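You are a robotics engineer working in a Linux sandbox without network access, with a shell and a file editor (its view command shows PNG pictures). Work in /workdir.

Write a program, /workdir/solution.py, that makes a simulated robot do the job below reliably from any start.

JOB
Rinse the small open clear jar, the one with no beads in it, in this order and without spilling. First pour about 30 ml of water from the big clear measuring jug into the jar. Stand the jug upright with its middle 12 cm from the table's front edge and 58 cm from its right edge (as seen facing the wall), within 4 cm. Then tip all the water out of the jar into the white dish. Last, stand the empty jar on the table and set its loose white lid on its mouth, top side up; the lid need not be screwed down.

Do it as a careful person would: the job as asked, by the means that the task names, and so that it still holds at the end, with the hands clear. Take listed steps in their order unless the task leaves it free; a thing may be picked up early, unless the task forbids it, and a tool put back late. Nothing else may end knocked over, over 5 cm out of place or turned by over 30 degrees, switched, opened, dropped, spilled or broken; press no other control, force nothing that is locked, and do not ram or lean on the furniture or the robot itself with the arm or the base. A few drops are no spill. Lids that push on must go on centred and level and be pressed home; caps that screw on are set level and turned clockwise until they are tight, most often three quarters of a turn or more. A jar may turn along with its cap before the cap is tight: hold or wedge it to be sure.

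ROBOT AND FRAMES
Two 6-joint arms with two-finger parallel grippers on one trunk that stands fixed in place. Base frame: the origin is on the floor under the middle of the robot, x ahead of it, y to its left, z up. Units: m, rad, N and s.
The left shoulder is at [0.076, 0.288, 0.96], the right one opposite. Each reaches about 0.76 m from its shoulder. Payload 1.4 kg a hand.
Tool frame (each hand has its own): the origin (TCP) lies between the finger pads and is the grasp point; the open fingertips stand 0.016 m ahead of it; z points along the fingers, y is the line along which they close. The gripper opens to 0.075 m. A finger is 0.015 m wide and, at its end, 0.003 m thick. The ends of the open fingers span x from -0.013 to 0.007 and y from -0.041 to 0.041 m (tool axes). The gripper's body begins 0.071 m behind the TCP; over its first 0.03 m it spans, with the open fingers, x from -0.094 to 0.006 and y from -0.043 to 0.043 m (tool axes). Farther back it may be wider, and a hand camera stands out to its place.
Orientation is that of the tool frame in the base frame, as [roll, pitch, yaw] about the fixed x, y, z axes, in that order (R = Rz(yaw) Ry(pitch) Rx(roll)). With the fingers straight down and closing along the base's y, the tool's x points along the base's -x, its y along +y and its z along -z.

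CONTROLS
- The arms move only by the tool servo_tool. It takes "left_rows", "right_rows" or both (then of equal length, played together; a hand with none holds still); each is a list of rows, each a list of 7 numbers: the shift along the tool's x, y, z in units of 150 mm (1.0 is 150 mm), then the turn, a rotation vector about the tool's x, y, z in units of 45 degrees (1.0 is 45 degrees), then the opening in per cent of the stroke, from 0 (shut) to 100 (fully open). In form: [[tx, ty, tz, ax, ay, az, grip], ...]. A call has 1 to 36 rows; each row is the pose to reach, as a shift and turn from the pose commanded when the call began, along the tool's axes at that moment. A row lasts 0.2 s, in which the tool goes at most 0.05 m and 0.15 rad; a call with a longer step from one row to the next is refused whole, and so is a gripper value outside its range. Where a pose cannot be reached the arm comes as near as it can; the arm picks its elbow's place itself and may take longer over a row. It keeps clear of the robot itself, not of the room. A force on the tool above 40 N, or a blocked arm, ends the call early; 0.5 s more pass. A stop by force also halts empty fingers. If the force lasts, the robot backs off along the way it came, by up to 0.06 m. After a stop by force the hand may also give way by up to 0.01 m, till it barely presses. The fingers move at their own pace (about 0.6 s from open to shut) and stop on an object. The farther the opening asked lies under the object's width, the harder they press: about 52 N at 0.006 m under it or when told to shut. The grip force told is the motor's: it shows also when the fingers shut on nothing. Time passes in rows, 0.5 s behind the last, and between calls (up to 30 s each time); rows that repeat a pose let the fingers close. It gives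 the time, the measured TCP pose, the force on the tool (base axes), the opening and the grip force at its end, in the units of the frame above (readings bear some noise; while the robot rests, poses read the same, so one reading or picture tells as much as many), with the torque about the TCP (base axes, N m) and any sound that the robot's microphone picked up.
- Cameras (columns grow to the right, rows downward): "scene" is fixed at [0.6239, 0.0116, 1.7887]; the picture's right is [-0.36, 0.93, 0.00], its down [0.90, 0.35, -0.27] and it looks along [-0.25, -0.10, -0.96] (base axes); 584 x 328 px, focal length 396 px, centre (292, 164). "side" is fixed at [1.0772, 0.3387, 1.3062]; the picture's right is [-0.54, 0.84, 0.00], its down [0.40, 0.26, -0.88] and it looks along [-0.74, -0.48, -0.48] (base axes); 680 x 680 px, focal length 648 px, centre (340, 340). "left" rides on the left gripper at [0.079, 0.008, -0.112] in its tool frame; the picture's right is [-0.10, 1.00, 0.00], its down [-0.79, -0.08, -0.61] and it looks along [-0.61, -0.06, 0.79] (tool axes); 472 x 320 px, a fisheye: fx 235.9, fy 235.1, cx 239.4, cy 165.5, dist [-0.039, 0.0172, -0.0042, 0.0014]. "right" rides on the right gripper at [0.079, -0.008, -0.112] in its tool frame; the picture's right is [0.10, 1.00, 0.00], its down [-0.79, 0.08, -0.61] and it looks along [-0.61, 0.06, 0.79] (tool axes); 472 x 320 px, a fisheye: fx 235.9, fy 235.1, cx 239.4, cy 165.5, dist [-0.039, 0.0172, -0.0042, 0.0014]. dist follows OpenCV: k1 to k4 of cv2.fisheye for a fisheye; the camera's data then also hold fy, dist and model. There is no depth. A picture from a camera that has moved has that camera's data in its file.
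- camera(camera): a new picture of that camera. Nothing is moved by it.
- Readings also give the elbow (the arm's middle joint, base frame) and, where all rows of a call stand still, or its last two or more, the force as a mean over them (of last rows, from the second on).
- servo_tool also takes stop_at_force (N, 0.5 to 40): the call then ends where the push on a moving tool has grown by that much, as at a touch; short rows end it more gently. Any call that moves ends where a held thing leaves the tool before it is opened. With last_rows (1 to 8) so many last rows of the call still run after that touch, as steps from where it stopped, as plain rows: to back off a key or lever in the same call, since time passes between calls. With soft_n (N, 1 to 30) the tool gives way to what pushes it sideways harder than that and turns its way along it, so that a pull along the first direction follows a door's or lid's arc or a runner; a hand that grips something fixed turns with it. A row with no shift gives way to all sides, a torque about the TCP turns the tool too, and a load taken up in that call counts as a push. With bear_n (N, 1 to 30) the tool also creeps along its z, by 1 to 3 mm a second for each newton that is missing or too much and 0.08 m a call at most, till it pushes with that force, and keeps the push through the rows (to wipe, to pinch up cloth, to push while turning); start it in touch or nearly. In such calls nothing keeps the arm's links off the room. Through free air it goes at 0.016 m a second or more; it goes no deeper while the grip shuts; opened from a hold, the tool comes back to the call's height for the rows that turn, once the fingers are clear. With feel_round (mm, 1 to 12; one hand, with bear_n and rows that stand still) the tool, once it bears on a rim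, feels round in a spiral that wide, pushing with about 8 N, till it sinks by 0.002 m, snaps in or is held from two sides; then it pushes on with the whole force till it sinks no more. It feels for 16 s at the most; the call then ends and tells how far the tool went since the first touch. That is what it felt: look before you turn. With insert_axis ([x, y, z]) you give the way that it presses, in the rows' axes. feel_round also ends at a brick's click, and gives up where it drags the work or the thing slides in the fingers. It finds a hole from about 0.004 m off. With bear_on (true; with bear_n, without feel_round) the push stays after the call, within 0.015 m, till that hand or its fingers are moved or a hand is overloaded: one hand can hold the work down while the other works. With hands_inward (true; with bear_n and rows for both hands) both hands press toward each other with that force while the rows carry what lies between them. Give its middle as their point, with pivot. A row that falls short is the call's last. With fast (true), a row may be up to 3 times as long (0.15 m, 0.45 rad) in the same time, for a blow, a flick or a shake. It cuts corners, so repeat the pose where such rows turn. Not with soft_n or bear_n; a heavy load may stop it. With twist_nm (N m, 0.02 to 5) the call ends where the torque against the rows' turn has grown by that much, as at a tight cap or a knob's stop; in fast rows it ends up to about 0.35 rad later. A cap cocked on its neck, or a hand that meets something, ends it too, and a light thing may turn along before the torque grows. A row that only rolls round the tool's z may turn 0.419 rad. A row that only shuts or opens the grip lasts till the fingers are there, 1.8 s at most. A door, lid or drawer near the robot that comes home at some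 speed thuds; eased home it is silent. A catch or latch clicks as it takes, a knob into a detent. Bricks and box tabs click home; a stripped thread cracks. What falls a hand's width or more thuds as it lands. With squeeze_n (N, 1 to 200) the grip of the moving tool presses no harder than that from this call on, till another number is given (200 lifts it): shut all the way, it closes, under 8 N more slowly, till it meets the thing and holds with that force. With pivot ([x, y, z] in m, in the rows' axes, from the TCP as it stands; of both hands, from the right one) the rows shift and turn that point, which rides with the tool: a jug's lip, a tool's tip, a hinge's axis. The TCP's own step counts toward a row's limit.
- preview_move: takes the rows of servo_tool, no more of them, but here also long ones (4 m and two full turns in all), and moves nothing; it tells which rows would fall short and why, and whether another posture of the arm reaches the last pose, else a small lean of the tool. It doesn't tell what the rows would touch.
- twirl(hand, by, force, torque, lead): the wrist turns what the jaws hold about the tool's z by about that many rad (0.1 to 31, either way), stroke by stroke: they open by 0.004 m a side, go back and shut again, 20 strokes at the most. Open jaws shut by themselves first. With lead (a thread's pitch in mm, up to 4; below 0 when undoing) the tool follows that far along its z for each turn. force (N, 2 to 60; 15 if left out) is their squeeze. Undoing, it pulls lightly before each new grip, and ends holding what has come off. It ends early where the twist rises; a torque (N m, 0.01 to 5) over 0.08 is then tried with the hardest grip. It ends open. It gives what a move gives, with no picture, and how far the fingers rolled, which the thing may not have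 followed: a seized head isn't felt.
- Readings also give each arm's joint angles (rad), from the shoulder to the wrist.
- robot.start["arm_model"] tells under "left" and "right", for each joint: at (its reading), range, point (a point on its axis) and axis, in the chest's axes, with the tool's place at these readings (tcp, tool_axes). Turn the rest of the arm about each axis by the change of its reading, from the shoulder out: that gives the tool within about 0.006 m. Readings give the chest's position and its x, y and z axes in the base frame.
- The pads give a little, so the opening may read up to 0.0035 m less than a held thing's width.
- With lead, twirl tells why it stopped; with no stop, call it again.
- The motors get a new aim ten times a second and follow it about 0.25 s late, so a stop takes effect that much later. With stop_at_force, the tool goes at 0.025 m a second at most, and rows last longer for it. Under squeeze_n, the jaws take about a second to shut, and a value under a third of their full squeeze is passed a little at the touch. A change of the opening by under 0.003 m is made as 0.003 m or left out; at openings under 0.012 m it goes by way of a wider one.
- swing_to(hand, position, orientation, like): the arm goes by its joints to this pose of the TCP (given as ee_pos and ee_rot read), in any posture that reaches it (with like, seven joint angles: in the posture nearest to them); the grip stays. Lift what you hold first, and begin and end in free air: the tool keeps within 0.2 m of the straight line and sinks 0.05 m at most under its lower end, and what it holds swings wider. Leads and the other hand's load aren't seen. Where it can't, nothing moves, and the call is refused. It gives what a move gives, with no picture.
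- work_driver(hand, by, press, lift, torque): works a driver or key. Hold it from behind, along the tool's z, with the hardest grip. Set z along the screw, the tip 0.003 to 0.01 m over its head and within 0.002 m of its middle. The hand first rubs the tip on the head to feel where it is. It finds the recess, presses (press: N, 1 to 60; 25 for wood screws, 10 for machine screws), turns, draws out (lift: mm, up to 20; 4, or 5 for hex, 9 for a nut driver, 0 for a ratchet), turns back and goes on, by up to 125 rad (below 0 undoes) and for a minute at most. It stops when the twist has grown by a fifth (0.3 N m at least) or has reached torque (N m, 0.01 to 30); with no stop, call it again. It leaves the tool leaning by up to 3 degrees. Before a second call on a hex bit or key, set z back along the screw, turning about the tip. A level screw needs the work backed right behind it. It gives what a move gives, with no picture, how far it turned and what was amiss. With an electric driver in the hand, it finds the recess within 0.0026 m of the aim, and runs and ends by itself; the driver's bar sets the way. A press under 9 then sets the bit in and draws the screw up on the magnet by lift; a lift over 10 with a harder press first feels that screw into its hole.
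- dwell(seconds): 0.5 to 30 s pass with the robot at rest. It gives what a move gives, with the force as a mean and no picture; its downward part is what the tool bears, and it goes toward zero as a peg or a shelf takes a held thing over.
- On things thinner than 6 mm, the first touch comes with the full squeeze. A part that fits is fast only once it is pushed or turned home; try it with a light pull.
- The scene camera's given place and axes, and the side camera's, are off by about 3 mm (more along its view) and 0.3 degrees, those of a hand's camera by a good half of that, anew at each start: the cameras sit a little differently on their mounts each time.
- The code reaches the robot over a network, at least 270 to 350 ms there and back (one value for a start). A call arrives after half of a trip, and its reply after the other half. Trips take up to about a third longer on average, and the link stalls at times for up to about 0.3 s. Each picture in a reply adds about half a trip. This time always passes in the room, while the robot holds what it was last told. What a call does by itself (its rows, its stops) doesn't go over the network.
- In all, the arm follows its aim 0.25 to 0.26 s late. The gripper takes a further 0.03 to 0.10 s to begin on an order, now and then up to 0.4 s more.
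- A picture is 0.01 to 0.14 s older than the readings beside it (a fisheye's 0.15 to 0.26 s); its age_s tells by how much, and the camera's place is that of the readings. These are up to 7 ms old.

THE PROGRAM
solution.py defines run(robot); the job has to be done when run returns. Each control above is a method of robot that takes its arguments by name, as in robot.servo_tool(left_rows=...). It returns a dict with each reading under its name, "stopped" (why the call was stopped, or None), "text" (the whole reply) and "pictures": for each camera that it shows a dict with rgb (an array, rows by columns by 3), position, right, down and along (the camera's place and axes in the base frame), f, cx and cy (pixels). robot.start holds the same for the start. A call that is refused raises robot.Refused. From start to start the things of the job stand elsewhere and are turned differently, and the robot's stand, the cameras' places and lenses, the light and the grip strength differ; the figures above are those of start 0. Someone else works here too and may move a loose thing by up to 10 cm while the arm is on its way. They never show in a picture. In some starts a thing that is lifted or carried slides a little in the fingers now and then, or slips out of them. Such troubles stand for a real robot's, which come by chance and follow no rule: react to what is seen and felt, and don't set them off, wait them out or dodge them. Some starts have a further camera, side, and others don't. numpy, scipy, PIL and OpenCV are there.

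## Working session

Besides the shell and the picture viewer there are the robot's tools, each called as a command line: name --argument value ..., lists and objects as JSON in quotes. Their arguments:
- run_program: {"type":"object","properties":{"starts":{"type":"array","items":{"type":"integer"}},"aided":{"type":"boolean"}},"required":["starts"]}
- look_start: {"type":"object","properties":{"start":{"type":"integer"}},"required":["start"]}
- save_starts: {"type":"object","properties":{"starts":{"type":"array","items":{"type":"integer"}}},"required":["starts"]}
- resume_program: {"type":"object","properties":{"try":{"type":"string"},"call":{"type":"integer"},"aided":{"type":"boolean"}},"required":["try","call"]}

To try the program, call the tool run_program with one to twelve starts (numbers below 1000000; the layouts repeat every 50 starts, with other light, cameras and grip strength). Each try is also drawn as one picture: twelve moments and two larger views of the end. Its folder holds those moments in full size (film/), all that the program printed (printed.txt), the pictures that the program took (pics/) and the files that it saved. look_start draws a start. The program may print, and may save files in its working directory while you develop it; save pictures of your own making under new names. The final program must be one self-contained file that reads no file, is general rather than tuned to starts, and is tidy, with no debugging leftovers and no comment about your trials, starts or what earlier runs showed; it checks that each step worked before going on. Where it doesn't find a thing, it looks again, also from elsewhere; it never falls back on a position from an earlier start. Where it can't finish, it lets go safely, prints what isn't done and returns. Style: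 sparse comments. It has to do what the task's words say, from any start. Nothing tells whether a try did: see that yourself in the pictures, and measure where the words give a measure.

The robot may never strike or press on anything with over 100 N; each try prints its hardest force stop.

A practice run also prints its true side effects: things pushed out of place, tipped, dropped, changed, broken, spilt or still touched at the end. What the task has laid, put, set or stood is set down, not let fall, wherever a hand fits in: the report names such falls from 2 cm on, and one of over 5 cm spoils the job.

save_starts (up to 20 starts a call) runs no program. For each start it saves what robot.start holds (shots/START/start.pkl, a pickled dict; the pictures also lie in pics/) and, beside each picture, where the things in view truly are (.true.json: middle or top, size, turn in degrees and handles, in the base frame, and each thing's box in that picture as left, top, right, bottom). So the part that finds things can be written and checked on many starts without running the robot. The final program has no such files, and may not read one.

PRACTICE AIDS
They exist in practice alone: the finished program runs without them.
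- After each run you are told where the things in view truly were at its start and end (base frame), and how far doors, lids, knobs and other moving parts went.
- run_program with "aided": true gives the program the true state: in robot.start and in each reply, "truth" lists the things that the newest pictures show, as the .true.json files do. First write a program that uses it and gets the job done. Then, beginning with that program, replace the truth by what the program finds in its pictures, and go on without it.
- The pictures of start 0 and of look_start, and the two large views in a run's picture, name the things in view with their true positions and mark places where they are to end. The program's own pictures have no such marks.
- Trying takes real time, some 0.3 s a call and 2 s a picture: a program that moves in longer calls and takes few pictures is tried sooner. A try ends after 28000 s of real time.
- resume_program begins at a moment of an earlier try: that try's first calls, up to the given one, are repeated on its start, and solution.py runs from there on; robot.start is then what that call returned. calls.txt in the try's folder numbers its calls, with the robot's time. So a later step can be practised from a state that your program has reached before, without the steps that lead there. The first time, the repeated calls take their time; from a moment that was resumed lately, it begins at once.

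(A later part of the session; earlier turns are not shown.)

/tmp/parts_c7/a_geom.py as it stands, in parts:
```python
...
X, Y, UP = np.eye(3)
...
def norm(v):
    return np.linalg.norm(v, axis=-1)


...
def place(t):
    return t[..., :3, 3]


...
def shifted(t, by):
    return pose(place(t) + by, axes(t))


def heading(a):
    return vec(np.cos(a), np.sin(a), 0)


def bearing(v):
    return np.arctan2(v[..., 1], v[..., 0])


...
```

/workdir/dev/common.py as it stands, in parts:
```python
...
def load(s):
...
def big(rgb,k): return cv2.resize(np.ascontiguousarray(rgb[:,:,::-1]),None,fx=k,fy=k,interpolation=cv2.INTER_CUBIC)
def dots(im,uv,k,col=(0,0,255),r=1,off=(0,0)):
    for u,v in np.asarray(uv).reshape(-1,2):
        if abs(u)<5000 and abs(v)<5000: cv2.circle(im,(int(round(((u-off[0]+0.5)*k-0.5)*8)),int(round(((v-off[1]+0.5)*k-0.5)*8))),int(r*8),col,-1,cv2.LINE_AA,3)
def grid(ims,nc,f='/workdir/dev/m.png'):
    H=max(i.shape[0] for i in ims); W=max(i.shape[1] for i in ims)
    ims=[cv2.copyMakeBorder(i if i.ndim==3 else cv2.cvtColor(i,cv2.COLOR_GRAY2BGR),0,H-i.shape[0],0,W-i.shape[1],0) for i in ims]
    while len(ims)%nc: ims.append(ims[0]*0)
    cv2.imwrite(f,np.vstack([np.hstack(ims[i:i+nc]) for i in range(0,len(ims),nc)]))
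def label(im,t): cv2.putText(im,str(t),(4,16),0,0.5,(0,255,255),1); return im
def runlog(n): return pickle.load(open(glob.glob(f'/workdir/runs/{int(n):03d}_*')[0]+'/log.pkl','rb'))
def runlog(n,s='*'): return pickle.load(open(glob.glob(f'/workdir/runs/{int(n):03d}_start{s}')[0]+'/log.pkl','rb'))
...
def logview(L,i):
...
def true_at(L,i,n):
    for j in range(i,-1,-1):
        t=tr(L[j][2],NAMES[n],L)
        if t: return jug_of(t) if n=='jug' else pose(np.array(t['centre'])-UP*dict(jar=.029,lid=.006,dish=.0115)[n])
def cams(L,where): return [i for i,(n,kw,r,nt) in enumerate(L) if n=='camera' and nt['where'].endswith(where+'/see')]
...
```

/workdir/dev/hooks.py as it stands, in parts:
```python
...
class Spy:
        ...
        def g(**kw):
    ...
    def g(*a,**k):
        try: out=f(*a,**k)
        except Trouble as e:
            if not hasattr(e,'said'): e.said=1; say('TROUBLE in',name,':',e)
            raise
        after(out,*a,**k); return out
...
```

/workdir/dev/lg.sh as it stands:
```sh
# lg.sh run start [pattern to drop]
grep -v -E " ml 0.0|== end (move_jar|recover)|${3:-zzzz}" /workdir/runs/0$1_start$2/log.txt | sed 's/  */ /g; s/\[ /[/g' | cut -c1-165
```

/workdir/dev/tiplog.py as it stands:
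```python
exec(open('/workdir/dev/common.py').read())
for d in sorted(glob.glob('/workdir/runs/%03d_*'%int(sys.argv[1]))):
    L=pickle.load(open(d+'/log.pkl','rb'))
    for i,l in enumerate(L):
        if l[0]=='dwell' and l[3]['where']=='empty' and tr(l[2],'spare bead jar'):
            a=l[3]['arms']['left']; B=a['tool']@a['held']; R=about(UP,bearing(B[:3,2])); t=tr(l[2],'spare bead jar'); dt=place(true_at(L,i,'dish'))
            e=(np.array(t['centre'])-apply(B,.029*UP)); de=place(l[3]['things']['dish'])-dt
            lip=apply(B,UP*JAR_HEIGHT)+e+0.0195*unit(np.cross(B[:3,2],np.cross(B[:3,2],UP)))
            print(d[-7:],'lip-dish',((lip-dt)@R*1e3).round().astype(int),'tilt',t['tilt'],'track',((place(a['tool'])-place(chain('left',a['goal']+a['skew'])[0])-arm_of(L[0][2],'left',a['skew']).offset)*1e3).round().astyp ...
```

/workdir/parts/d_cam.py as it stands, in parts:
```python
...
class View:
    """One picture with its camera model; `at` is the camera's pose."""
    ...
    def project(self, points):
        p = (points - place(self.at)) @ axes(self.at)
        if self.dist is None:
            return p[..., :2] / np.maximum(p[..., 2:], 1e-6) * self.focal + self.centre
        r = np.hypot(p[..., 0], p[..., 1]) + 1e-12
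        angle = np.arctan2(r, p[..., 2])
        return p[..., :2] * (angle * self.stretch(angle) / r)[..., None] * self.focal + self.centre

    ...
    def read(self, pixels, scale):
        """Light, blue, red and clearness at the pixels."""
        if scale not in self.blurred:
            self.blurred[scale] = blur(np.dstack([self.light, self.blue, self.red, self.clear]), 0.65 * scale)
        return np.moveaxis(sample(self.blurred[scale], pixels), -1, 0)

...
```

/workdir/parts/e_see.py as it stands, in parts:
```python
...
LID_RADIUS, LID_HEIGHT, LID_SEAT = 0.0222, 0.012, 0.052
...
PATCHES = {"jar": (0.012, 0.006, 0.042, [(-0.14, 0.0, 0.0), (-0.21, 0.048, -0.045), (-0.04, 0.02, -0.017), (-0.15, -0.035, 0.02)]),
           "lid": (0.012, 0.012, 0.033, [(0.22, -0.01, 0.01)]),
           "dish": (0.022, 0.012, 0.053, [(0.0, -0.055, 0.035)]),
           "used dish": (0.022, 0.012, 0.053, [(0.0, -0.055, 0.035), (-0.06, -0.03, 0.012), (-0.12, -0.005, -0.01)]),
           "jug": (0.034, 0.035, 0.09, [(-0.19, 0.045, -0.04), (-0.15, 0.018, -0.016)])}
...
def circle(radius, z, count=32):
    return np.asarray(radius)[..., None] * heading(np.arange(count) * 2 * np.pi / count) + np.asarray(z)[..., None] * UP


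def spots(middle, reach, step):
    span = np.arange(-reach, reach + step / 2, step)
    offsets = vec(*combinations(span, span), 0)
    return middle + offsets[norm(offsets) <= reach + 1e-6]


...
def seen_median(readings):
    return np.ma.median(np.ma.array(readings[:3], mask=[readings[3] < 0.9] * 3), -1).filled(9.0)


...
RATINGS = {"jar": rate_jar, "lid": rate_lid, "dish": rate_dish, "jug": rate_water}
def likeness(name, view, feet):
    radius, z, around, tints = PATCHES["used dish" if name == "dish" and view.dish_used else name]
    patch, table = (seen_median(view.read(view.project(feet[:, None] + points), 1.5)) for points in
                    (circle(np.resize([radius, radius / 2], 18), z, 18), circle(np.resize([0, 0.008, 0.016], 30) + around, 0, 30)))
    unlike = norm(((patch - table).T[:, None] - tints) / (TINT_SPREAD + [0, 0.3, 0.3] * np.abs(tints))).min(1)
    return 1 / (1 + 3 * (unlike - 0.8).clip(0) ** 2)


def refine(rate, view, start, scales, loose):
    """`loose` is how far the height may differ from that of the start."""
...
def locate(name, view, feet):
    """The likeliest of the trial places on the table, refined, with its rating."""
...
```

run_program --starts '[37,38,39,40,41,42,43,45,47,48,49]' --aided true

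```text
start 37: the program ran to its end; ended at 367 s after 174 calls; force stops 0; side effects: none; picture: runs/037_start37/film.png
truly, at the start (base frame, m): water jug middle [0.591, -0.164, 0.832], turned 180.0 degrees; spare bead jar middle [0.468, 0.098, 0.789], turned -128.0 degrees; work table top [0.8, 0.1, 0.76], turned -90.0 degrees; sorting dish middle [0.61, 0.342, 0.772], turned -53.0 degrees; jar lid middle [0.5, 0.2, 0.766], turned -90.0 degrees; sponge middle [0.73, -0.43, 0.776]; brass bangle middle [0.77, -0.32, 0.762], turned -90.0 degrees; steel bangle middle [0.8, -0.235, 0.762], turned -90.0 degrees; round-nose pliers handle middle [0.682, -0.005, 0.766], turned to -0.0 degrees (shut 0.0, open 15.0); round-nose pliers middle [0.707, -0.001, 0.766], turned -90.0 degrees
truly, at the end (base frame, m): water jug middle [0.519, -0.063, 0.832], turned -111.0 degrees; spare bead jar middle [0.547, 0.119, 0.789], turned -137.0 degrees; work table top [0.8, 0.1, 0.76], turned -90.0 degrees; sorting dish middle [0.61, 0.342, 0.772], turned -53.0 degrees; jar lid middle [0.547, 0.119, 0.818], turned -90.0 degrees
truly, parts that move: round-nose pliers handle turns from 0 (shut) to 15 (open) degrees: -0 at the start, -0 to -0 on the way, -0 at the end; cleaner start key slides from 0 (shut) to 2 (open) mm: -0 at the start, -0 to -0 on the way, -0 at the end; bead drop turns from -125 (shut) to 125 (open) degrees: -101.1 at the start, -101.1 to -101.1 on the way, -101.1 at the end; bead drop turns from -125 (shut) to 125 (open) degrees: 101 at the start, 101 to 101 on the way, 101 at the end; flat-nose pliers handle turns from 0 (shut) to 24 (open) degrees: -0 at the start, -0 to -0 on the way, -0 at the end; bead drop turns from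 -125 (shut) to 125 (open) degrees: -101.1 at the start, -101.1 to -101.1 on the way, -101.1 at the end; bead drop turns from -125 (shut) to 125 (open) degrees: -67.2 at the start, -67.2 to -67.2 on the way, -67.2 at the end; kitchen scale tare button slides from 0 (shut) to 2 (open) mm: -0 at the start, -0 to -0 on the way, -0 at the end
About 26 ml are in the jar.
Done.

start 38: the program ran to its end; ended at 379 s after 164 calls; force stops 0; side effects: none; picture: runs/037_start38/film.png
truly, at the start (base frame, m): water jug middle [0.63, -0.282, 0.832], turned 105.0 degrees; spare bead jar middle [0.447, 0.004, 0.789], turned -112.0 degrees; work table top [0.8, 0.0, 0.76], turned -90.0 degrees; sorting dish middle [0.523, 0.252, 0.772], turned 36.0 degrees; jar lid middle [0.5, 0.1, 0.766], turned -90.0 degrees
truly, at the end (base frame, m): water jug middle [0.514, -0.167, 0.832], turned -111.0 degrees; spare bead jar middle [0.475, 0.019, 0.789], turned -164.0 degrees; work table top [0.8, 0.0, 0.76], turned -90.0 degrees; sorting dish middle [0.523, 0.252, 0.772], turned 36.0 degrees; jar lid middle [0.475, 0.019, 0.818], turned -89.0 degrees
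truly, parts that move: kitchen scale tare button slides from 0 (shut) to 2 (open) mm: -0 at the start, -0 to -0 on the way, -0 at the end; round-nose pliers handle turns from 0 (shut) to 15 (open) degrees: -0 at the start, -0 to -0 on the way, -0 at the end; flat-nose pliers handle turns from 0 (shut) to 24 (open) degrees: -0 at the start, -0 to -0 on the way, -0 at the end; cleaner lid turns from 0 (shut) to 100 (open) degrees: -0 at the start, -0 to -0 on the way, -0 at the end; top drawer unit drawer slides from 0 (shut) to 455 (open) mm: 0 at the start, 0 to 0 on the way, 0 at the end
About 28 ml are in the jar.
Done.

start 39: the program ran to its end; ended at 508 s after 222 calls; force stops 0; side effects: none; picture: runs/037_start39/film.png
truly, at the start (base frame, m): water jug middle [0.424, -0.228, 0.832], turned -64.0 degrees; spare bead jar middle [0.607, 0.066, 0.789], turned -175.0 degrees; work table top [0.75, 0.05, 0.76], turned -90.0 degrees; sorting dish middle [0.564, 0.284, 0.772], turned -79.0 degrees; jar lid middle [0.45, 0.15, 0.766], turned -90.0 degrees; sponge middle [0.68, -0.48, 0.776]; round-nose pliers handle middle [0.632, -0.055, 0.766], turned to -0.0 degrees (shut 0.0, open 15.0); brass bangle middle [0.72, -0.37, 0.762], turned -90.0 degrees; round-nose pliers middle [0.657, -0.051, 0.766], turned -90.0 degrees
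truly, at the end (base frame, m): water jug middle [0.462, -0.119, 0.832], turned -131.0 degrees; spare bead jar middle [0.469, 0.233, 0.789], turned -90.0 degrees; work table top [0.75, 0.05, 0.76], turned -90.0 degrees; sorting dish middle [0.564, 0.284, 0.772], turned -79.0 degrees; jar lid middle [0.469, 0.233, 0.818], turned -91.0 degrees
truly, parts that move: round-nose pliers handle turns from 0 (shut) to 15 (open) degrees: -0 at the start, -0 to -0 on the way, -0 at the end; kitchen scale tare button slides from 0 (shut) to 2 (open) mm: -0 at the start, -0 to -0 on the way, -0 at the end; bead drop turns from -125 (shut) to 125 (open) degrees: -101.1 at the start, -101.1 to -101.1 on the way, -101.1 at the end; flat-nose pliers handle turns from 0 (shut) to 24 (open) degrees: -0 at the start, -0 to -0 on the way, -0 at the end
While pouring 30 ml into the jar: the jug's handle is out of reach.
About 30 ml are in the jar.
While emptying the jar into the dish: the left arm stopped: it lost the jar.
Done.

start 40: the program ran to its end; ended at 331 s after 154 calls; force stops 0; side effects: none; picture: runs/037_start40/film.png
truly, at the start (base frame, m): water jug middle [0.584, -0.182, 0.832], turned 169.0 degrees; spare bead jar middle [0.429, 0.115, 0.789], turned 95.0 degrees; work table top [0.75, 0.1, 0.76], turned -90.0 degrees; sorting dish middle [0.581, 0.274, 0.772], turned -137.0 degrees; jar lid middle [0.45, 0.2, 0.766], turned -90.0 degrees; sponge middle [0.68, -0.43, 0.776]; brass bangle middle [0.72, -0.32, 0.762], turned -90.0 degrees; steel bangle middle [0.75, -0.235, 0.762], turned -90.0 degrees; round-nose pliers handle middle [0.632, -0.005, 0.766], turned to -0.0 degrees (shut 0.0, open 15.0); round-nose pliers middle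 [0.657, -0.001, 0.766], turned -90.0 degrees
truly, at the end (base frame, m): water jug middle [0.471, -0.076, 0.832], turned -111.0 degrees; spare bead jar middle [0.448, 0.278, 0.789], turned 148.0 degrees; work table top [0.75, 0.1, 0.76], turned -90.0 degrees; sorting dish middle [0.581, 0.274, 0.772], turned -137.0 degrees; jar lid middle [0.448, 0.278, 0.818], turned -90.0 degrees
truly, parts that move: round-nose pliers handle turns from 0 (shut) to 15 (open) degrees: -0 at the start, -0 to -0 on the way, -0 at the end; bead drop turns from -125 (shut) to 125 (open) degrees: -101.1 at the start, -101.1 to -101.1 on the way, -101.1 at the end; cleaner lid turns from 0 (shut) to 100 (open) degrees: -0 at the start, -0 to -0 on the way, -0 at the end; cleaner start key slides from 0 (shut) to 2 (open) mm: -0 at the start, -0 to -0 on the way, -0 at the end; flat-nose pliers handle turns from 0 (shut) to 24 (open) degrees: -0 at the start, -0 to -0 on the way, -0 at the end; kitchen scale tare button slides from 0 (shut) to 2 (open) mm: -0 at the start, -0 to -0 on the way, -0 at the end
About 31 ml are in the jar.
While emptying the jar into the dish: the left arm stopped: it lost the jar.
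Done.

start 41: the program ran to its end; ended at 395 s after 178 calls; force stops 0; side effects: none; picture: runs/037_start41/film.png
truly, at the start (base frame, m): water jug middle [0.581, -0.23, 0.832], turned 106.0 degrees; spare bead jar middle [0.431, 0.031, 0.789], turned 54.0 degrees; work table top [0.75, 0.05, 0.76], turned -90.0 degrees; sorting dish middle [0.489, 0.271, 0.772], turned 120.0 degrees; jar lid middle [0.45, 0.15, 0.766], turned -90.0 degrees; brass bangle middle [0.72, -0.37, 0.762], turned -90.0 degrees; sponge middle [0.68, -0.48, 0.776]; round-nose pliers handle middle [0.632, -0.055, 0.766], turned to -0.0 degrees (shut 0.0, open 15.0); steel bangle middle [0.75, -0.285, 0.762], turned -90.0 degrees; round-nose pliers middle [0.657, -0.051, 0.766], turned -90.0 degrees
truly, at the end (base frame, m): water jug middle [0.47, -0.111, 0.832], turned -110.0 degrees; spare bead jar middle [0.548, 0.159, 0.789], turned 153.0 degrees; work table top [0.75, 0.05, 0.76], turned -90.0 degrees; sorting dish middle [0.489, 0.271, 0.772], turned 120.0 degrees; jar lid middle [0.548, 0.159, 0.818], turned -90.0 degrees
truly, parts that move: round-nose pliers handle turns from 0 (shut) to 15 (open) degrees: -0 at the start, -0 to -0 on the way, -0 at the end; cleaner lid turns from 0 (shut) to 100 (open) degrees: -0 at the start, -0 to -0 on the way, -0 at the end; bead drop turns from -125 (shut) to 125 (open) degrees: -101.1 at the start, -101.1 to -101.1 on the way, -101.1 at the end; bead drop turns from -125 (shut) to 125 (open) degrees: -101.1 at the start, -101.1 to -101.1 on the way, -101.1 at the end; bead drop turns from -125 (shut) to 125 (open) degrees: -67.2 at the start, -67.2 to -67.2 on the way, -67.2 at the end
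About 29 ml are in the jar.
Done.

start 42: the program ran to its end; ended at 349 s after 157 calls; force stops 0; side effects: none; picture: runs/037_start42/film.png
truly, at the start (base frame, m): water jug middle [0.652, -0.18, 0.832], turned -150.0 degrees; spare bead jar middle [0.551, 0.086, 0.789], turned -177.0 degrees; work table top [0.8, 0.1, 0.76], turned -90.0 degrees; sorting dish middle [0.626, 0.339, 0.772], turned -11.0 degrees; jar lid middle [0.5, 0.2, 0.766], turned -90.0 degrees; sponge middle [0.73, -0.43, 0.776]; brass bangle middle [0.77, -0.32, 0.762], turned -90.0 degrees; steel bangle middle [0.8, -0.235, 0.762], turned -90.0 degrees; round-nose pliers handle middle [0.682, -0.005, 0.766], turned to -0.0 degrees (shut 0.0, open 15.0); round-nose pliers middle [0.707, -0.001, 0.766], turned -90.0 degrees
truly, at the end (base frame, m): water jug middle [0.516, -0.066, 0.832], turned -122.0 degrees; spare bead jar middle [0.573, 0.233, 0.789], turned 161.0 degrees; work table top [0.8, 0.1, 0.76], turned -90.0 degrees; sorting dish middle [0.626, 0.339, 0.772], turned -11.0 degrees; jar lid middle [0.573, 0.233, 0.818], turned -92.0 degrees
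truly, parts that move: round-nose pliers handle turns from 0 (shut) to 15 (open) degrees: -0 at the start, -0 to -0 on the way, -0 at the end; cleaner time key slides from 0 (shut) to 2 (open) mm: -0 at the start, -0 to -0 on the way, -0 at the end; cleaner start key slides from 0 (shut) to 2 (open) mm: -0 at the start, -0 to -0 on the way, -0 at the end; cleaner lid turns from 0 (shut) to 100 (open) degrees: -0 at the start, -0 to -0 on the way, -0 at the end; bead drop turns from -125 (shut) to 125 (open) degrees: -101.1 at the start, -101.1 to -101.1 on the way, -101.1 at the end; bead drop turns from -125 (shut) to 125 (open) degrees: -67.2 at the start, -67.2 to -67.2 on the way, -67.2 at the end; bead drop turns from -125 (shut) to 125 (open) degrees: 101 at the start, 101 to 101 on the way, 101 at the end; bead drop turns from -125 (shut) to 125 (open) degrees: -101.1 at the start, -101.1 to -101.1 on the way, -101.1 at the end
About 29 ml are in the jar.
Done.

start 43: the program ran to its end; ended at 349 s after 160 calls; force stops 0; side effects: none; picture: runs/037_start43/film.png
truly, at the start (base frame, m): water jug middle [0.6, -0.288, 0.832], turned 137.0 degrees; spare bead jar middle [0.526, 0.004, 0.789], turned 148.0 degrees; work table top [0.8, 0.0, 0.76], turned -90.0 degrees; sorting dish middle [0.648, 0.097, 0.772], turned -168.0 degrees; jar lid middle [0.5, 0.1, 0.766], turned -90.0 degrees
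truly, at the end (base frame, m): water jug middle [0.518, -0.168, 0.832], turned -127.0 degrees; spare bead jar middle [0.534, 0.175, 0.789], turned -123.0 degrees; work table top [0.8, 0.0, 0.76], turned -90.0 degrees; sorting dish middle [0.648, 0.097, 0.772], turned -168.0 degrees; jar lid middle [0.534, 0.175, 0.818], turned -90.0 degrees
truly, parts that move: kitchen scale tare button slides from 0 (shut) to 2 (open) mm: -0 at the start, -0 to -0 on the way, -0 at the end; round-nose pliers handle turns from 0 (shut) to 15 (open) degrees: -0 at the start, -0 to -0 on the way, -0 at the end; cleaner time key slides from 0 (shut) to 2 (open) mm: -0 at the start, -0 to -0 on the way, -0 at the end; cleaner start key slides from 0 (shut) to 2 (open) mm: -0 at the start, -0 to -0 on the way, -0 at the end; flat-nose pliers handle turns from 0 (shut) to 24 (open) degrees: -0 at the start, -0 to -0 on the way, -0 at the end; bead drop turns from -125 (shut) to 133 (open) degrees: 125.6 at the start, 125.6 to 125.6 on the way, 125.6 at the end
About 26 ml are in the jar.
While emptying the jar into the dish: the jar is not where it was.
While emptying the jar into the dish: the jar is not where it was.
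Done.

start 45: the program ran to its end; ended at 389 s after 164 calls; force stops 0; side effects: none; picture: runs/037_start45/film.png
truly, at the start (base frame, m): water jug middle [0.403, -0.262, 0.832], turned -174.0 degrees; spare bead jar middle [0.554, 0.032, 0.789], turned -109.0 degrees; work table top [0.7, 0.0, 0.76], turned -90.0 degrees; sorting dish middle [0.472, 0.194, 0.772], turned -49.0 degrees; jar lid middle [0.4, 0.1, 0.766], turned -90.0 degrees; sorting dish middle [0.63, 0.33, 0.772], turned -90.0 degrees
truly, at the end (base frame, m): water jug middle [0.416, -0.163, 0.832], turned -120.0 degrees; spare bead jar middle [0.481, 0.057, 0.789], turned -30.0 degrees; work table top [0.7, 0.0, 0.76], turned -90.0 degrees; sorting dish middle [0.472, 0.194, 0.772], turned -49.0 degrees; jar lid middle [0.481, 0.057, 0.818], turned -89.0 degrees
truly, parts that move: bead drop turns from -125 (shut) to 125 (open) degrees: -101.1 at the start, -101.1 to -101.1 on the way, -101.1 at the end; kitchen scale tare button slides from 0 (shut) to 2 (open) mm: -0 at the start, -0 to -0 on the way, -0 at the end; round-nose pliers handle turns from 0 (shut) to 15 (open) degrees: -0 at the start, -0 to -0 on the way, -0 at the end; flat-nose pliers handle turns from 0 (shut) to 24 (open) degrees: -0 at the start, -0 to -0 on the way, -0 at the end
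About 29 ml are in the jar.
Done.

start 47: the program ran to its end; ended at 369 s after 154 calls; force stops 0; side effects: none; picture: runs/037_start47/film.png
truly, at the start (base frame, m): water jug middle [0.414, -0.288, 0.832], turned 32.0 degrees; spare bead jar middle [0.337, 0.036, 0.789], turned -79.0 degrees; work table top [0.7, 0.0, 0.76], turned -90.0 degrees; sorting dish middle [0.486, 0.234, 0.772], turned -160.0 degrees; jar lid middle [0.4, 0.1, 0.766], turned -90.0 degrees
truly, at the end (base frame, m): water jug middle [0.421, -0.168, 0.832], turned -108.0 degrees; spare bead jar middle [0.459, 0.017, 0.789], turned -113.0 degrees; work table top [0.7, 0.0, 0.76], turned -90.0 degrees; sorting dish middle [0.486, 0.234, 0.772], turned -160.0 degrees; jar lid middle [0.459, 0.017, 0.818], turned -89.0 degrees
truly, parts that move: bead drop turns from -125 (shut) to 125 (open) degrees: -101.1 at the start, -101.1 to -101.1 on the way, -101.1 at the end; kitchen scale tare button slides from 0 (shut) to 2 (open) mm: -0 at the start, -0 to -0 on the way, -0 at the end; round-nose pliers handle turns from 0 (shut) to 15 (open) degrees: -0 at the start, -0 to -0 on the way, -0 at the end; flat-nose pliers handle turns from 0 (shut) to 24 (open) degrees: -0 at the start, -0 to -0 on the way, -0 at the end
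About 30 ml are in the jar.
Done.

start 48: the program ran to its end; ended at 435 s after 180 calls; force stops 0; side effects: none; picture: runs/037_start48/film.png
truly, at the start (base frame, m): water jug middle [0.66, -0.261, 0.832], turned 2.0 degrees; spare bead jar middle [0.651, -0.092, 0.789], turned 174.0 degrees; work table top [0.8, 0.0, 0.76], turned -90.0 degrees; sorting dish middle [0.492, 0.194, 0.772], turned 107.0 degrees; jar lid middle [0.5, 0.1, 0.766], turned -90.0 degrees
truly, at the end (base frame, m): water jug middle [0.511, -0.171, 0.832], turned -131.0 degrees; spare bead jar middle [0.476, 0.0, 0.789], turned -104.0 degrees; work table top [0.8, 0.0, 0.76], turned -90.0 degrees; sorting dish middle [0.492, 0.194, 0.772], turned 107.0 degrees; jar lid middle [0.476, 0.0, 0.818], turned -89.0 degrees
truly, parts that move: kitchen scale tare button slides from 0 (shut) to 2 (open) mm: -0 at the start, -0 to -0 on the way, -0 at the end; round-nose pliers handle turns from 0 (shut) to 15 (open) degrees: -0 at the start, -0 to -0 on the way, -0 at the end; flat-nose pliers handle turns from 0 (shut) to 24 (open) degrees: -0 at the start, -0 to -0 on the way, -0 at the end; cleaner time key slides from 0 (shut) to 2 (open) mm: -0 at the start, -0 to -0 on the way, -0 at the end
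About 31 ml are in the jar.
Done.

start 49: the program ran to its end; ended at 351 s after 159 calls; force stops 0; side effects: none; picture: runs/037_start49/film.png
truly, at the start (base frame, m): water jug middle [0.505, -0.247, 0.832], turned -89.0 degrees; spare bead jar middle [0.381, 0.018, 0.789], turned -70.0 degrees; work table top [0.75, 0.05, 0.76], turned -90.0 degrees; sorting dish middle [0.561, 0.187, 0.772], turned -89.0 degrees; jar lid middle [0.45, 0.15, 0.766], turned -90.0 degrees
truly, at the end (base frame, m): water jug middle [0.476, -0.107, 0.832], turned -100.0 degrees; spare bead jar middle [0.448, 0.24, 0.789], turned -128.0 degrees; work table top [0.75, 0.05, 0.76], turned -90.0 degrees; sorting dish middle [0.561, 0.187, 0.772], turned -89.0 degrees; jar lid middle [0.448, 0.24, 0.818], turned -89.0 degrees
truly, parts that move: round-nose pliers handle turns from 0 (shut) to 15 (open) degrees: -0 at the start, -0 to -0 on the way, -0 at the end; bead drop turns from -125 (shut) to 125 (open) degrees: -101.1 at the start, -101.1 to -101.1 on the way, -101.1 at the end
About 29 ml are in the jar.
Done.
```

```bash
cd /workdir; python3 dev/tiplog.py 37; echo; bash dev/lg.sh 37 39 "reach jug\|confirm jug" | sed -n '1,/watch_jar/p' | grep -v "confirm\|reach "| cut -c1-110; bash dev/lg.sh 37 43 | sed -n '/end stand_jug/,/end empty/p' | grep -v survey| cut -c1-110; for s in 39 40; do bash dev/lg.sh 37 $s | sed -n '/end stand_jug/,/end empty/p' | grep -v "dish\|reach"| cut -c1-140; done
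```

```text
start37 lip-dish [-15   6  63] tilt 112 track [ 1  1 -1] | start38 lip-dish [-6  1 57] tilt 117 track [1 0 1] | start39 lip-dish [-8 -2 71] tilt 117 track [1 1 3] | start40 lip-dish [-7 -2 70] tilt 117 track [0 0 2] | start41 lip-dish [-8 -1 57] tilt 117 track [0 1 0] | start42 lip-dish [-11   5  67] tilt 117 track [2 0 2] | start43 lip-dish [-8  0 71] tilt 117 track [ 1 -1  2] | start45 lip-dish [-11  -1  55] tilt 116 track [ 1  2 -1] | start47 lip-dish [-8 -1 54] tilt 117 track [ 1 -2  0] | start48 lip-dish [-8  2 65] tilt 116 track [ 1  0 -1] | start49 lip-dish [-8  2 68] tilt 115 track [ 1 -3  3] | 
14 t33 survey {'jar': [4.0, 3.0, 0.0], 'lid': [3.0, 3.0, 0.0], 'dish': [4.0, 4.0, -1.0], 'jug': [4.0, -1.0, 0.
14 t33 skew [-1.8 0.6 -1.3] [2.7 -3.2 1.8] edges 0.351 -0.696
18 t44 jug [-1.8 0.2 -0.5] yaw 1.2 level 0.0398 onset 60.6
24 t65 lift jar left w 0.0450 weight 0.0 track [-2.7 1.2 -9.7]
28 t74 set_down [561. 10. 760.]
35 t99 lift jug right w 0.0047 weight 6.6 track [2.2 2.3 -0.4]
41 t117 set_down [445.8 -214.8 759. ]
45 t124 jug [-2.2 1. -1.1] yaw -0.3 level 0.0408 onset 60.3
45 t124 == end turn_jug
51 t138 lift jug right w 0.0043 weight 5.4 track [2.2 -0.4 0.4]
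56 t149 set_down [456.8 -216.7 758.4]
60 t156 jug [-2.4 0. -0.6] yaw 0.2 level 0.0408 onset 60.3
60 t156 == end turn_jug
66 t170 lift jug right w 0.0043 weight 5.3 track [2.5 1. 1.6]
71 t181 set_down [470.4 -219.1 758.9]
75 t187 jug [-1.2 0.1 -0.4] yaw -0.5 level 0.0395 onset 60.6
75 t187 == end turn_jug
81 t202 lift jug right w 0.0043 weight 5.3 track [1.9 0.4 3. ]
86 t212 set_down [482.2 -219.5 759.1]
90 t218 jug [-1.3 0.1 0. ] yaw -0.4 level 0.0392 onset 60.6
90 t218 == end turn_jug
90 t218 TROUBLE in fill : the jug's handle is out of reach
92 t225 survey {'lid': [3.0, 3.0, 0.0], 'dish': [4.0, 4.0, -1.0], 'jar': [1.0, -1.0, 0.0], 'jug': [-1.0, 0.0, 
97 t238 across [2. -3.2 2.4]
97 t238 watch_jar [2. -3.2 2.4]
105 t183 == end stand_jug
107 t190 confirm dish True 0.56/0.56 [-0. -2.8 1.7]
109 t193 confirm jar True 0.57/0.57 [2.4 -3.7 0.5]
111 t196 TROUBLE in confirm : the jar is not where it was
115 t213 confirm dish True 0.57/0.57 [-0.4 -2.9 2.9]
117 t216 confirm jar True 0.50/0.49 [2.9 -2.7 0.5]
119 t219 TROUBLE in confirm : the jar is not where it was
123 t235 confirm dish True 0.56/0.56 [-0.3 -2. 3.1]
125 t238 confirm jar True 0.56/0.56 [2. -3.8 0.8]
127 t242 confirm jar True 0.46/0.46 [3. -10.3 0.6]
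127 t242 across [0.2 -4.9 2.6]
128 t246 reach jar track [-2.1 1.2 3.2]
130 t251 lift jar left w 0.0446 weight 0.0 track [-3.7 0.8 -8.6]
132 t256 confirm dish True 0.62/0.62 [-2.2 -3.7 3. ]
140 t290 set_down [535. 180. 760.]
141 t290 confirm jar True 0.44/0.44 [3.2 0.1 1.1]
141 t290 == end empty
166 t343 == end stand_jug
170 t352 confirm jar True 0.53/0.53 [3.9 -3.2 -0. ]
172 t356 confirm jar True 0.51/0.51 [7. -5.8 1.1]
172 t356 across [3.6 -3.6 2.3]
175 t364 lift jar left w 0.0450 weight 0.0 track [-4. 1.9 -10.9]
176 t367 !! stopped in row 8 (left hand): the held thing left the tool; the commanded pose is now the measured one empty
177 t368 TROUBLE in empty : the left arm stopped: it lost the jar
185 t389 confirm jar True 0.53/0.53 [2.8 -2. -0.1]
187 t393 confirm jar True 0.36/0.36 [-0.4 -1.6 3. ]
187 t393 across [2.8 -1.7 2. ]
190 t401 lift jar left w 0.0446 weight 0.0 track [-3. 3. -10.9]
201 t442 set_down [466. 240. 760.]
202 t442 confirm jar True 0.54/0.54 [-1.4 -2.3 -0.7]
202 t442 == end empty
101 t177 == end stand_jug
105 t186 confirm jar True 0.64/0.64 [-0.5 -2.1 -2. ]
107 t191 confirm jar True 0.56/0.56 [5.6 -6.4 -0.8]
107 t191 across [-0.6 -2.2 1.5]
110 t200 !! stopped in row 5 (left hand): the held thing left the tool; the commanded pose is now the measured one empty/lift
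111 t201 TROUBLE in lift : the left arm stopped: it lost the jar
119 t221 confirm jar True 0.65/0.65 [0.2 -2.2 -2.5]
121 t226 confirm jar True 0.60/0.60 [10.2 1.9 -1.9]
121 t226 across [-0.2 -1.2 1.5]
124 t235 lift jar left w 0.0444 weight 0.0 track [-1.8 1.4 -3. ]
134 t273 set_down [447. 280. 760.]
135 t273 confirm jar True 0.69/0.69 [2.5 3.9 0.1]
135 t273 == end empty
```

```bash
cd /workdir; cat > dev/lids.sh <<'E'
for d in runs/0$1_*; do echo -n "${d##*start}: "; sed -n '/set_lid/,$p' $d/log.txt | grep lid_seen | sed 's/.*lid_seen \(\[[0-9., ]*\]\).*tilt \([0-9.]*\) z \([0-9.-]*\) like \([0-9.]*\)/\1 \2deg z\3 L\4/; s/(.true., array(//; s/  */ /g; s/ {}//' | tr '\n' '|'; echo; done
E
bash dev/lids.sh 34; bash dev/lids.sh 37
```

```text
27: [0.72] 2.2deg z55.5 L1.00 [ 0., 0., 52.]), 0)|[0.72] 1.5deg z56.5 L1.00 [ 0., 0., 52.]), 0)|[0.76] 2.0deg z55.4 L1.00 [ 0., 0., 52.]), 0)|
28: [0.76] 1.6deg z54.6 L1.00 [ 0., 0., 52.]), 0)|[0.78] 1.1deg z54.3 L1.00 [ 0., 0., 52.]), 0)|
29: [0.84] 2.3deg z53.5 L1.00 [ 0., 0., 52.]), 0)|
30: [0.79] 1.4deg z53.5 L1.00 [ 0., 0., 52.]), 0)|
31: [0.73] 1.1deg z52.8 L1.00 [ 0., 0., 52.]), 0)|
32: [0.82] 1.5deg z51.7 L1.00 [ 0., 0., 52.]), 0)|
33: [0.69] 8.6deg z55.5 L1.00 [-1., 4., 56.]), 11)|[0.7] 1.4deg z53.4 L0.98 [ 0., 0., 52.]), 0)|
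34: [0.75] 0.5deg z49.7 L1.00 [ 0., 0., 52.]), 0)|
35: [0.8] 2.8deg z53.3 L1.00 [ 0., 0., 52.]), 0)|
36: [0.81] 1.5deg z52.0 L1.00 [ 0., 0., 52.]), 0)|
37: [0.71] 7.2deg z54.3 L1.00 [-1., 1., 55.]), 11)|[0.51] 2.3deg z54.3 L0.37 [ 0., 0., 52.]), 0)|
38: [0.76] 0.7deg z54.9 L1.00 [ 0., 0., 52.]), 0)|[0.77] 3.4deg z55.2 L1.00 [ 0., 0., 52.]), 0)|[0.74] 0.4deg z53.1 L1.00 [ 0., 0., 52.]), 0)|
39: [0.75] 3.7deg z51.5 L1.00 [ 0., 0., 52.]), 0)|
40: [0.82] 0.5deg z53.0 L1.00 [ 0., 0., 52.]), 0)|
41: [0.74] 2.9deg z54.7 L1.00 [ 0., 0., 52.]), 0)|[0.77] 0.4deg z54.4 L1.00 [ 0., 0., 52.]), 0)|
42: [0.76] 8.7deg z55.7 L1.00 [-4., 0., 56.]), 11)|[0.79] 0.8deg z49.8 L1.00 [ 0., 0., 52.]), 0)|
43: [0.73] 2.1deg z53.5 L1.00 [ 0., 0., 52.]), 0)|
45: [0.77] 2.8deg z53.6 L1.00 [ 0., 0., 52.]), 0)|
47: [0.76] 1.4deg z54.1 L1.00 [ 0., 0., 52.]), 0)|
48: [0.75] 0.9deg z52.5 L1.00 [ 0., 0., 52.]), 0)|
49: [0.77] 2.7deg z52.2 L1.00 [ 0., 0., 52.]), 0)|
```

```bash
cd /workdir; cat > /tmp/t.py <<'E'
exec(open('/workdir/dev/common.py').read())
ims=[]
for n,s,I in((37,43,(111,119)),(31,17,None),(37,37,'lid')):
  L=runlog(n,s)
  if I is None: I=cams(L,'empty/reach_for')[:2]
  name='jar'
  if I=='lid': I=cams(L,'centre_lid')[-1:]; name='lid'
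  for i in I:
    v=logview(L,i); t=place(true_at(L,i,name)); f,sc=locate(name,v,spots(t,.012,.003)); g,r=refine(RATINGS[name],v,t,(2.,1.),.004)
    radius,z,around,tints=PATCHES[name]
    patch,table=(seen_median(v.read(v.project(g[None,None]+p),1.5)) for p in (circle(np.resize([radius,radius/2],18),z,18),circle(np.resize([0,0.008,0.016],30)+around,0,30)))
    print(s,i,'%.2f raw %.2f like %.2f'%(sc,r,likeness(name,v,g[None])[0]),(patch-table).T)
    c=np.clip(v.project(t+.02*UP).astype(int),80,[392,240]); o=c-80; im=big(v.rgb[o[1]:o[1]+160,o[0]:o[0]+160],1.8); dots(im,v.project(g+circle(np.resize([0,0.008,0.016],30)+around,0,30)),1.8,off=o); ims.append(label(im[::-1,::-1].copy(),s))
grid(ims,5)
E
python3 /tmp/t.py
```

```text
43 111 0.25 raw 0.25 like 1.00 [[-0.0696  0.0134 -0.009 ]]
43 119 0.28 raw 0.28 like 1.00 [[-0.0947  0.0102 -0.0093]]
17 141 0.30 raw 0.30 like 1.00 [[ 0.017   0.0153 -0.0107]]
17 147 0.29 raw 0.27 like 1.00 [[-0.0267  0.0135 -0.009 ]]
37 173 0.07 raw 0.20 like 0.38 [[ 0.0253 -0.0066  0.0004]]
```

View /workdir/dev/m.png

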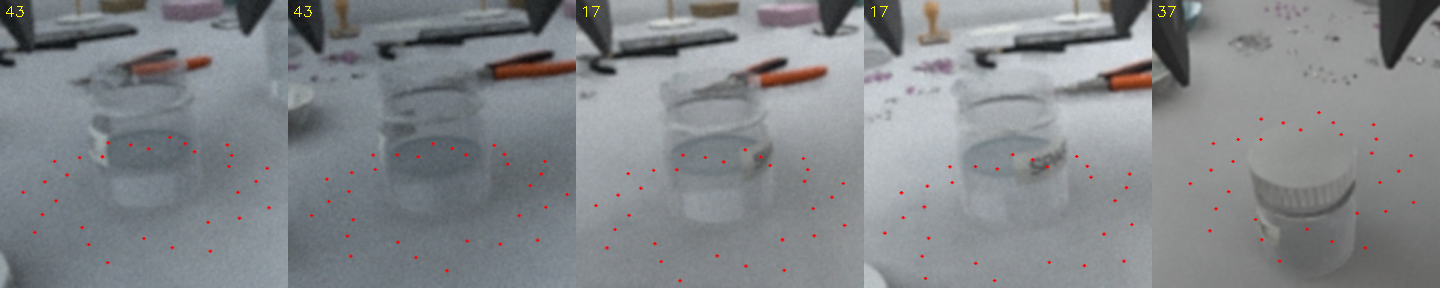

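```bash
cd /workdir; cat > /tmp/t.py <<'E'
exec(open('/workdir/dev/common.py').read())
R={}; S=[]
for d in sorted(glob.glob('runs/03[47]_*')):
    L=pickle.load(open(d+'/log.pkl','rb'))
    for w in('empty/reach_for','look_across_jar','hover_lid'):
        for i in cams(L,w)[-2:]:
            v=logview(L,i); t=place(true_at(L,i,'jar')); b=bearing(t-place(v.at))
            R.setdefault(w,[]).append([locate('jar',v,spots(t+r*heading(b+a),.024,.003))[1] for r,a in((0,0),(.07,1.57),(.07,-1.57),(.06,3.14))])
    # lid on jar from the scene camera, last film picture
    k=[i for i,l in enumerate(L) if l[1].get('camera')=='scene'][0]; v=logview(L,k); F=sorted(glob.glob(d+'/film/*'))
    e=View(dict(L[k][2]['pictures']['scene'],rgb=cv2.resize(cv2.imread(F[-1]),v.rgb.shape[1::-1],interpolation=cv2.INTER_AREA)[:,:,::-1])); e.at=shifted(v.at,L[-1][3]['shift'])
    seat=place(L[-1][3]['things']['jar'])+UP*LID_SEAT; f,sc=locate('lid',e,spots(seat,.018,.003)); S.append('%.2f/%.0f'%(sc,norm(f-seat)*1e3))
for w,r in R.items(): r=np.array(r); print(w,len(r),'true min',np.sort(r[:,0])[:5].round(2),'false max',np.sort(r[:,1:].ravel())[-8:].round(2))
print(*S)
E
python3 /tmp/t.py
```

```text
empty/reach_for 11 true min [0.33 0.35 0.38 0.38 0.38] false max [0.12 0.12 0.12 0.13 0.14 0.14 0.15 0.15]
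hover_lid 23 true min [0.26 0.31 0.31 0.33 0.34] false max [0.12 0.12 0.13 0.14 0.14 0.17 0.17 0.17]
look_across_jar 22 true min [0.28 0.36 0.46 0.49 0.51] false max [0.15 0.15 0.15 0.16 0.17 0.17 0.2  0.34]
0.62/17 0.61/2 0.59/9 0.63/7 0.62/7 0.62/20 0.63/10 0.63/11 0.64/15 0.63/15 0.61/7 0.60/9 0.63/29 0.61/23 0.62/5 0.61/3 0.60/10 0.60/7 0.61/4 0.65/8 0.58/8
```

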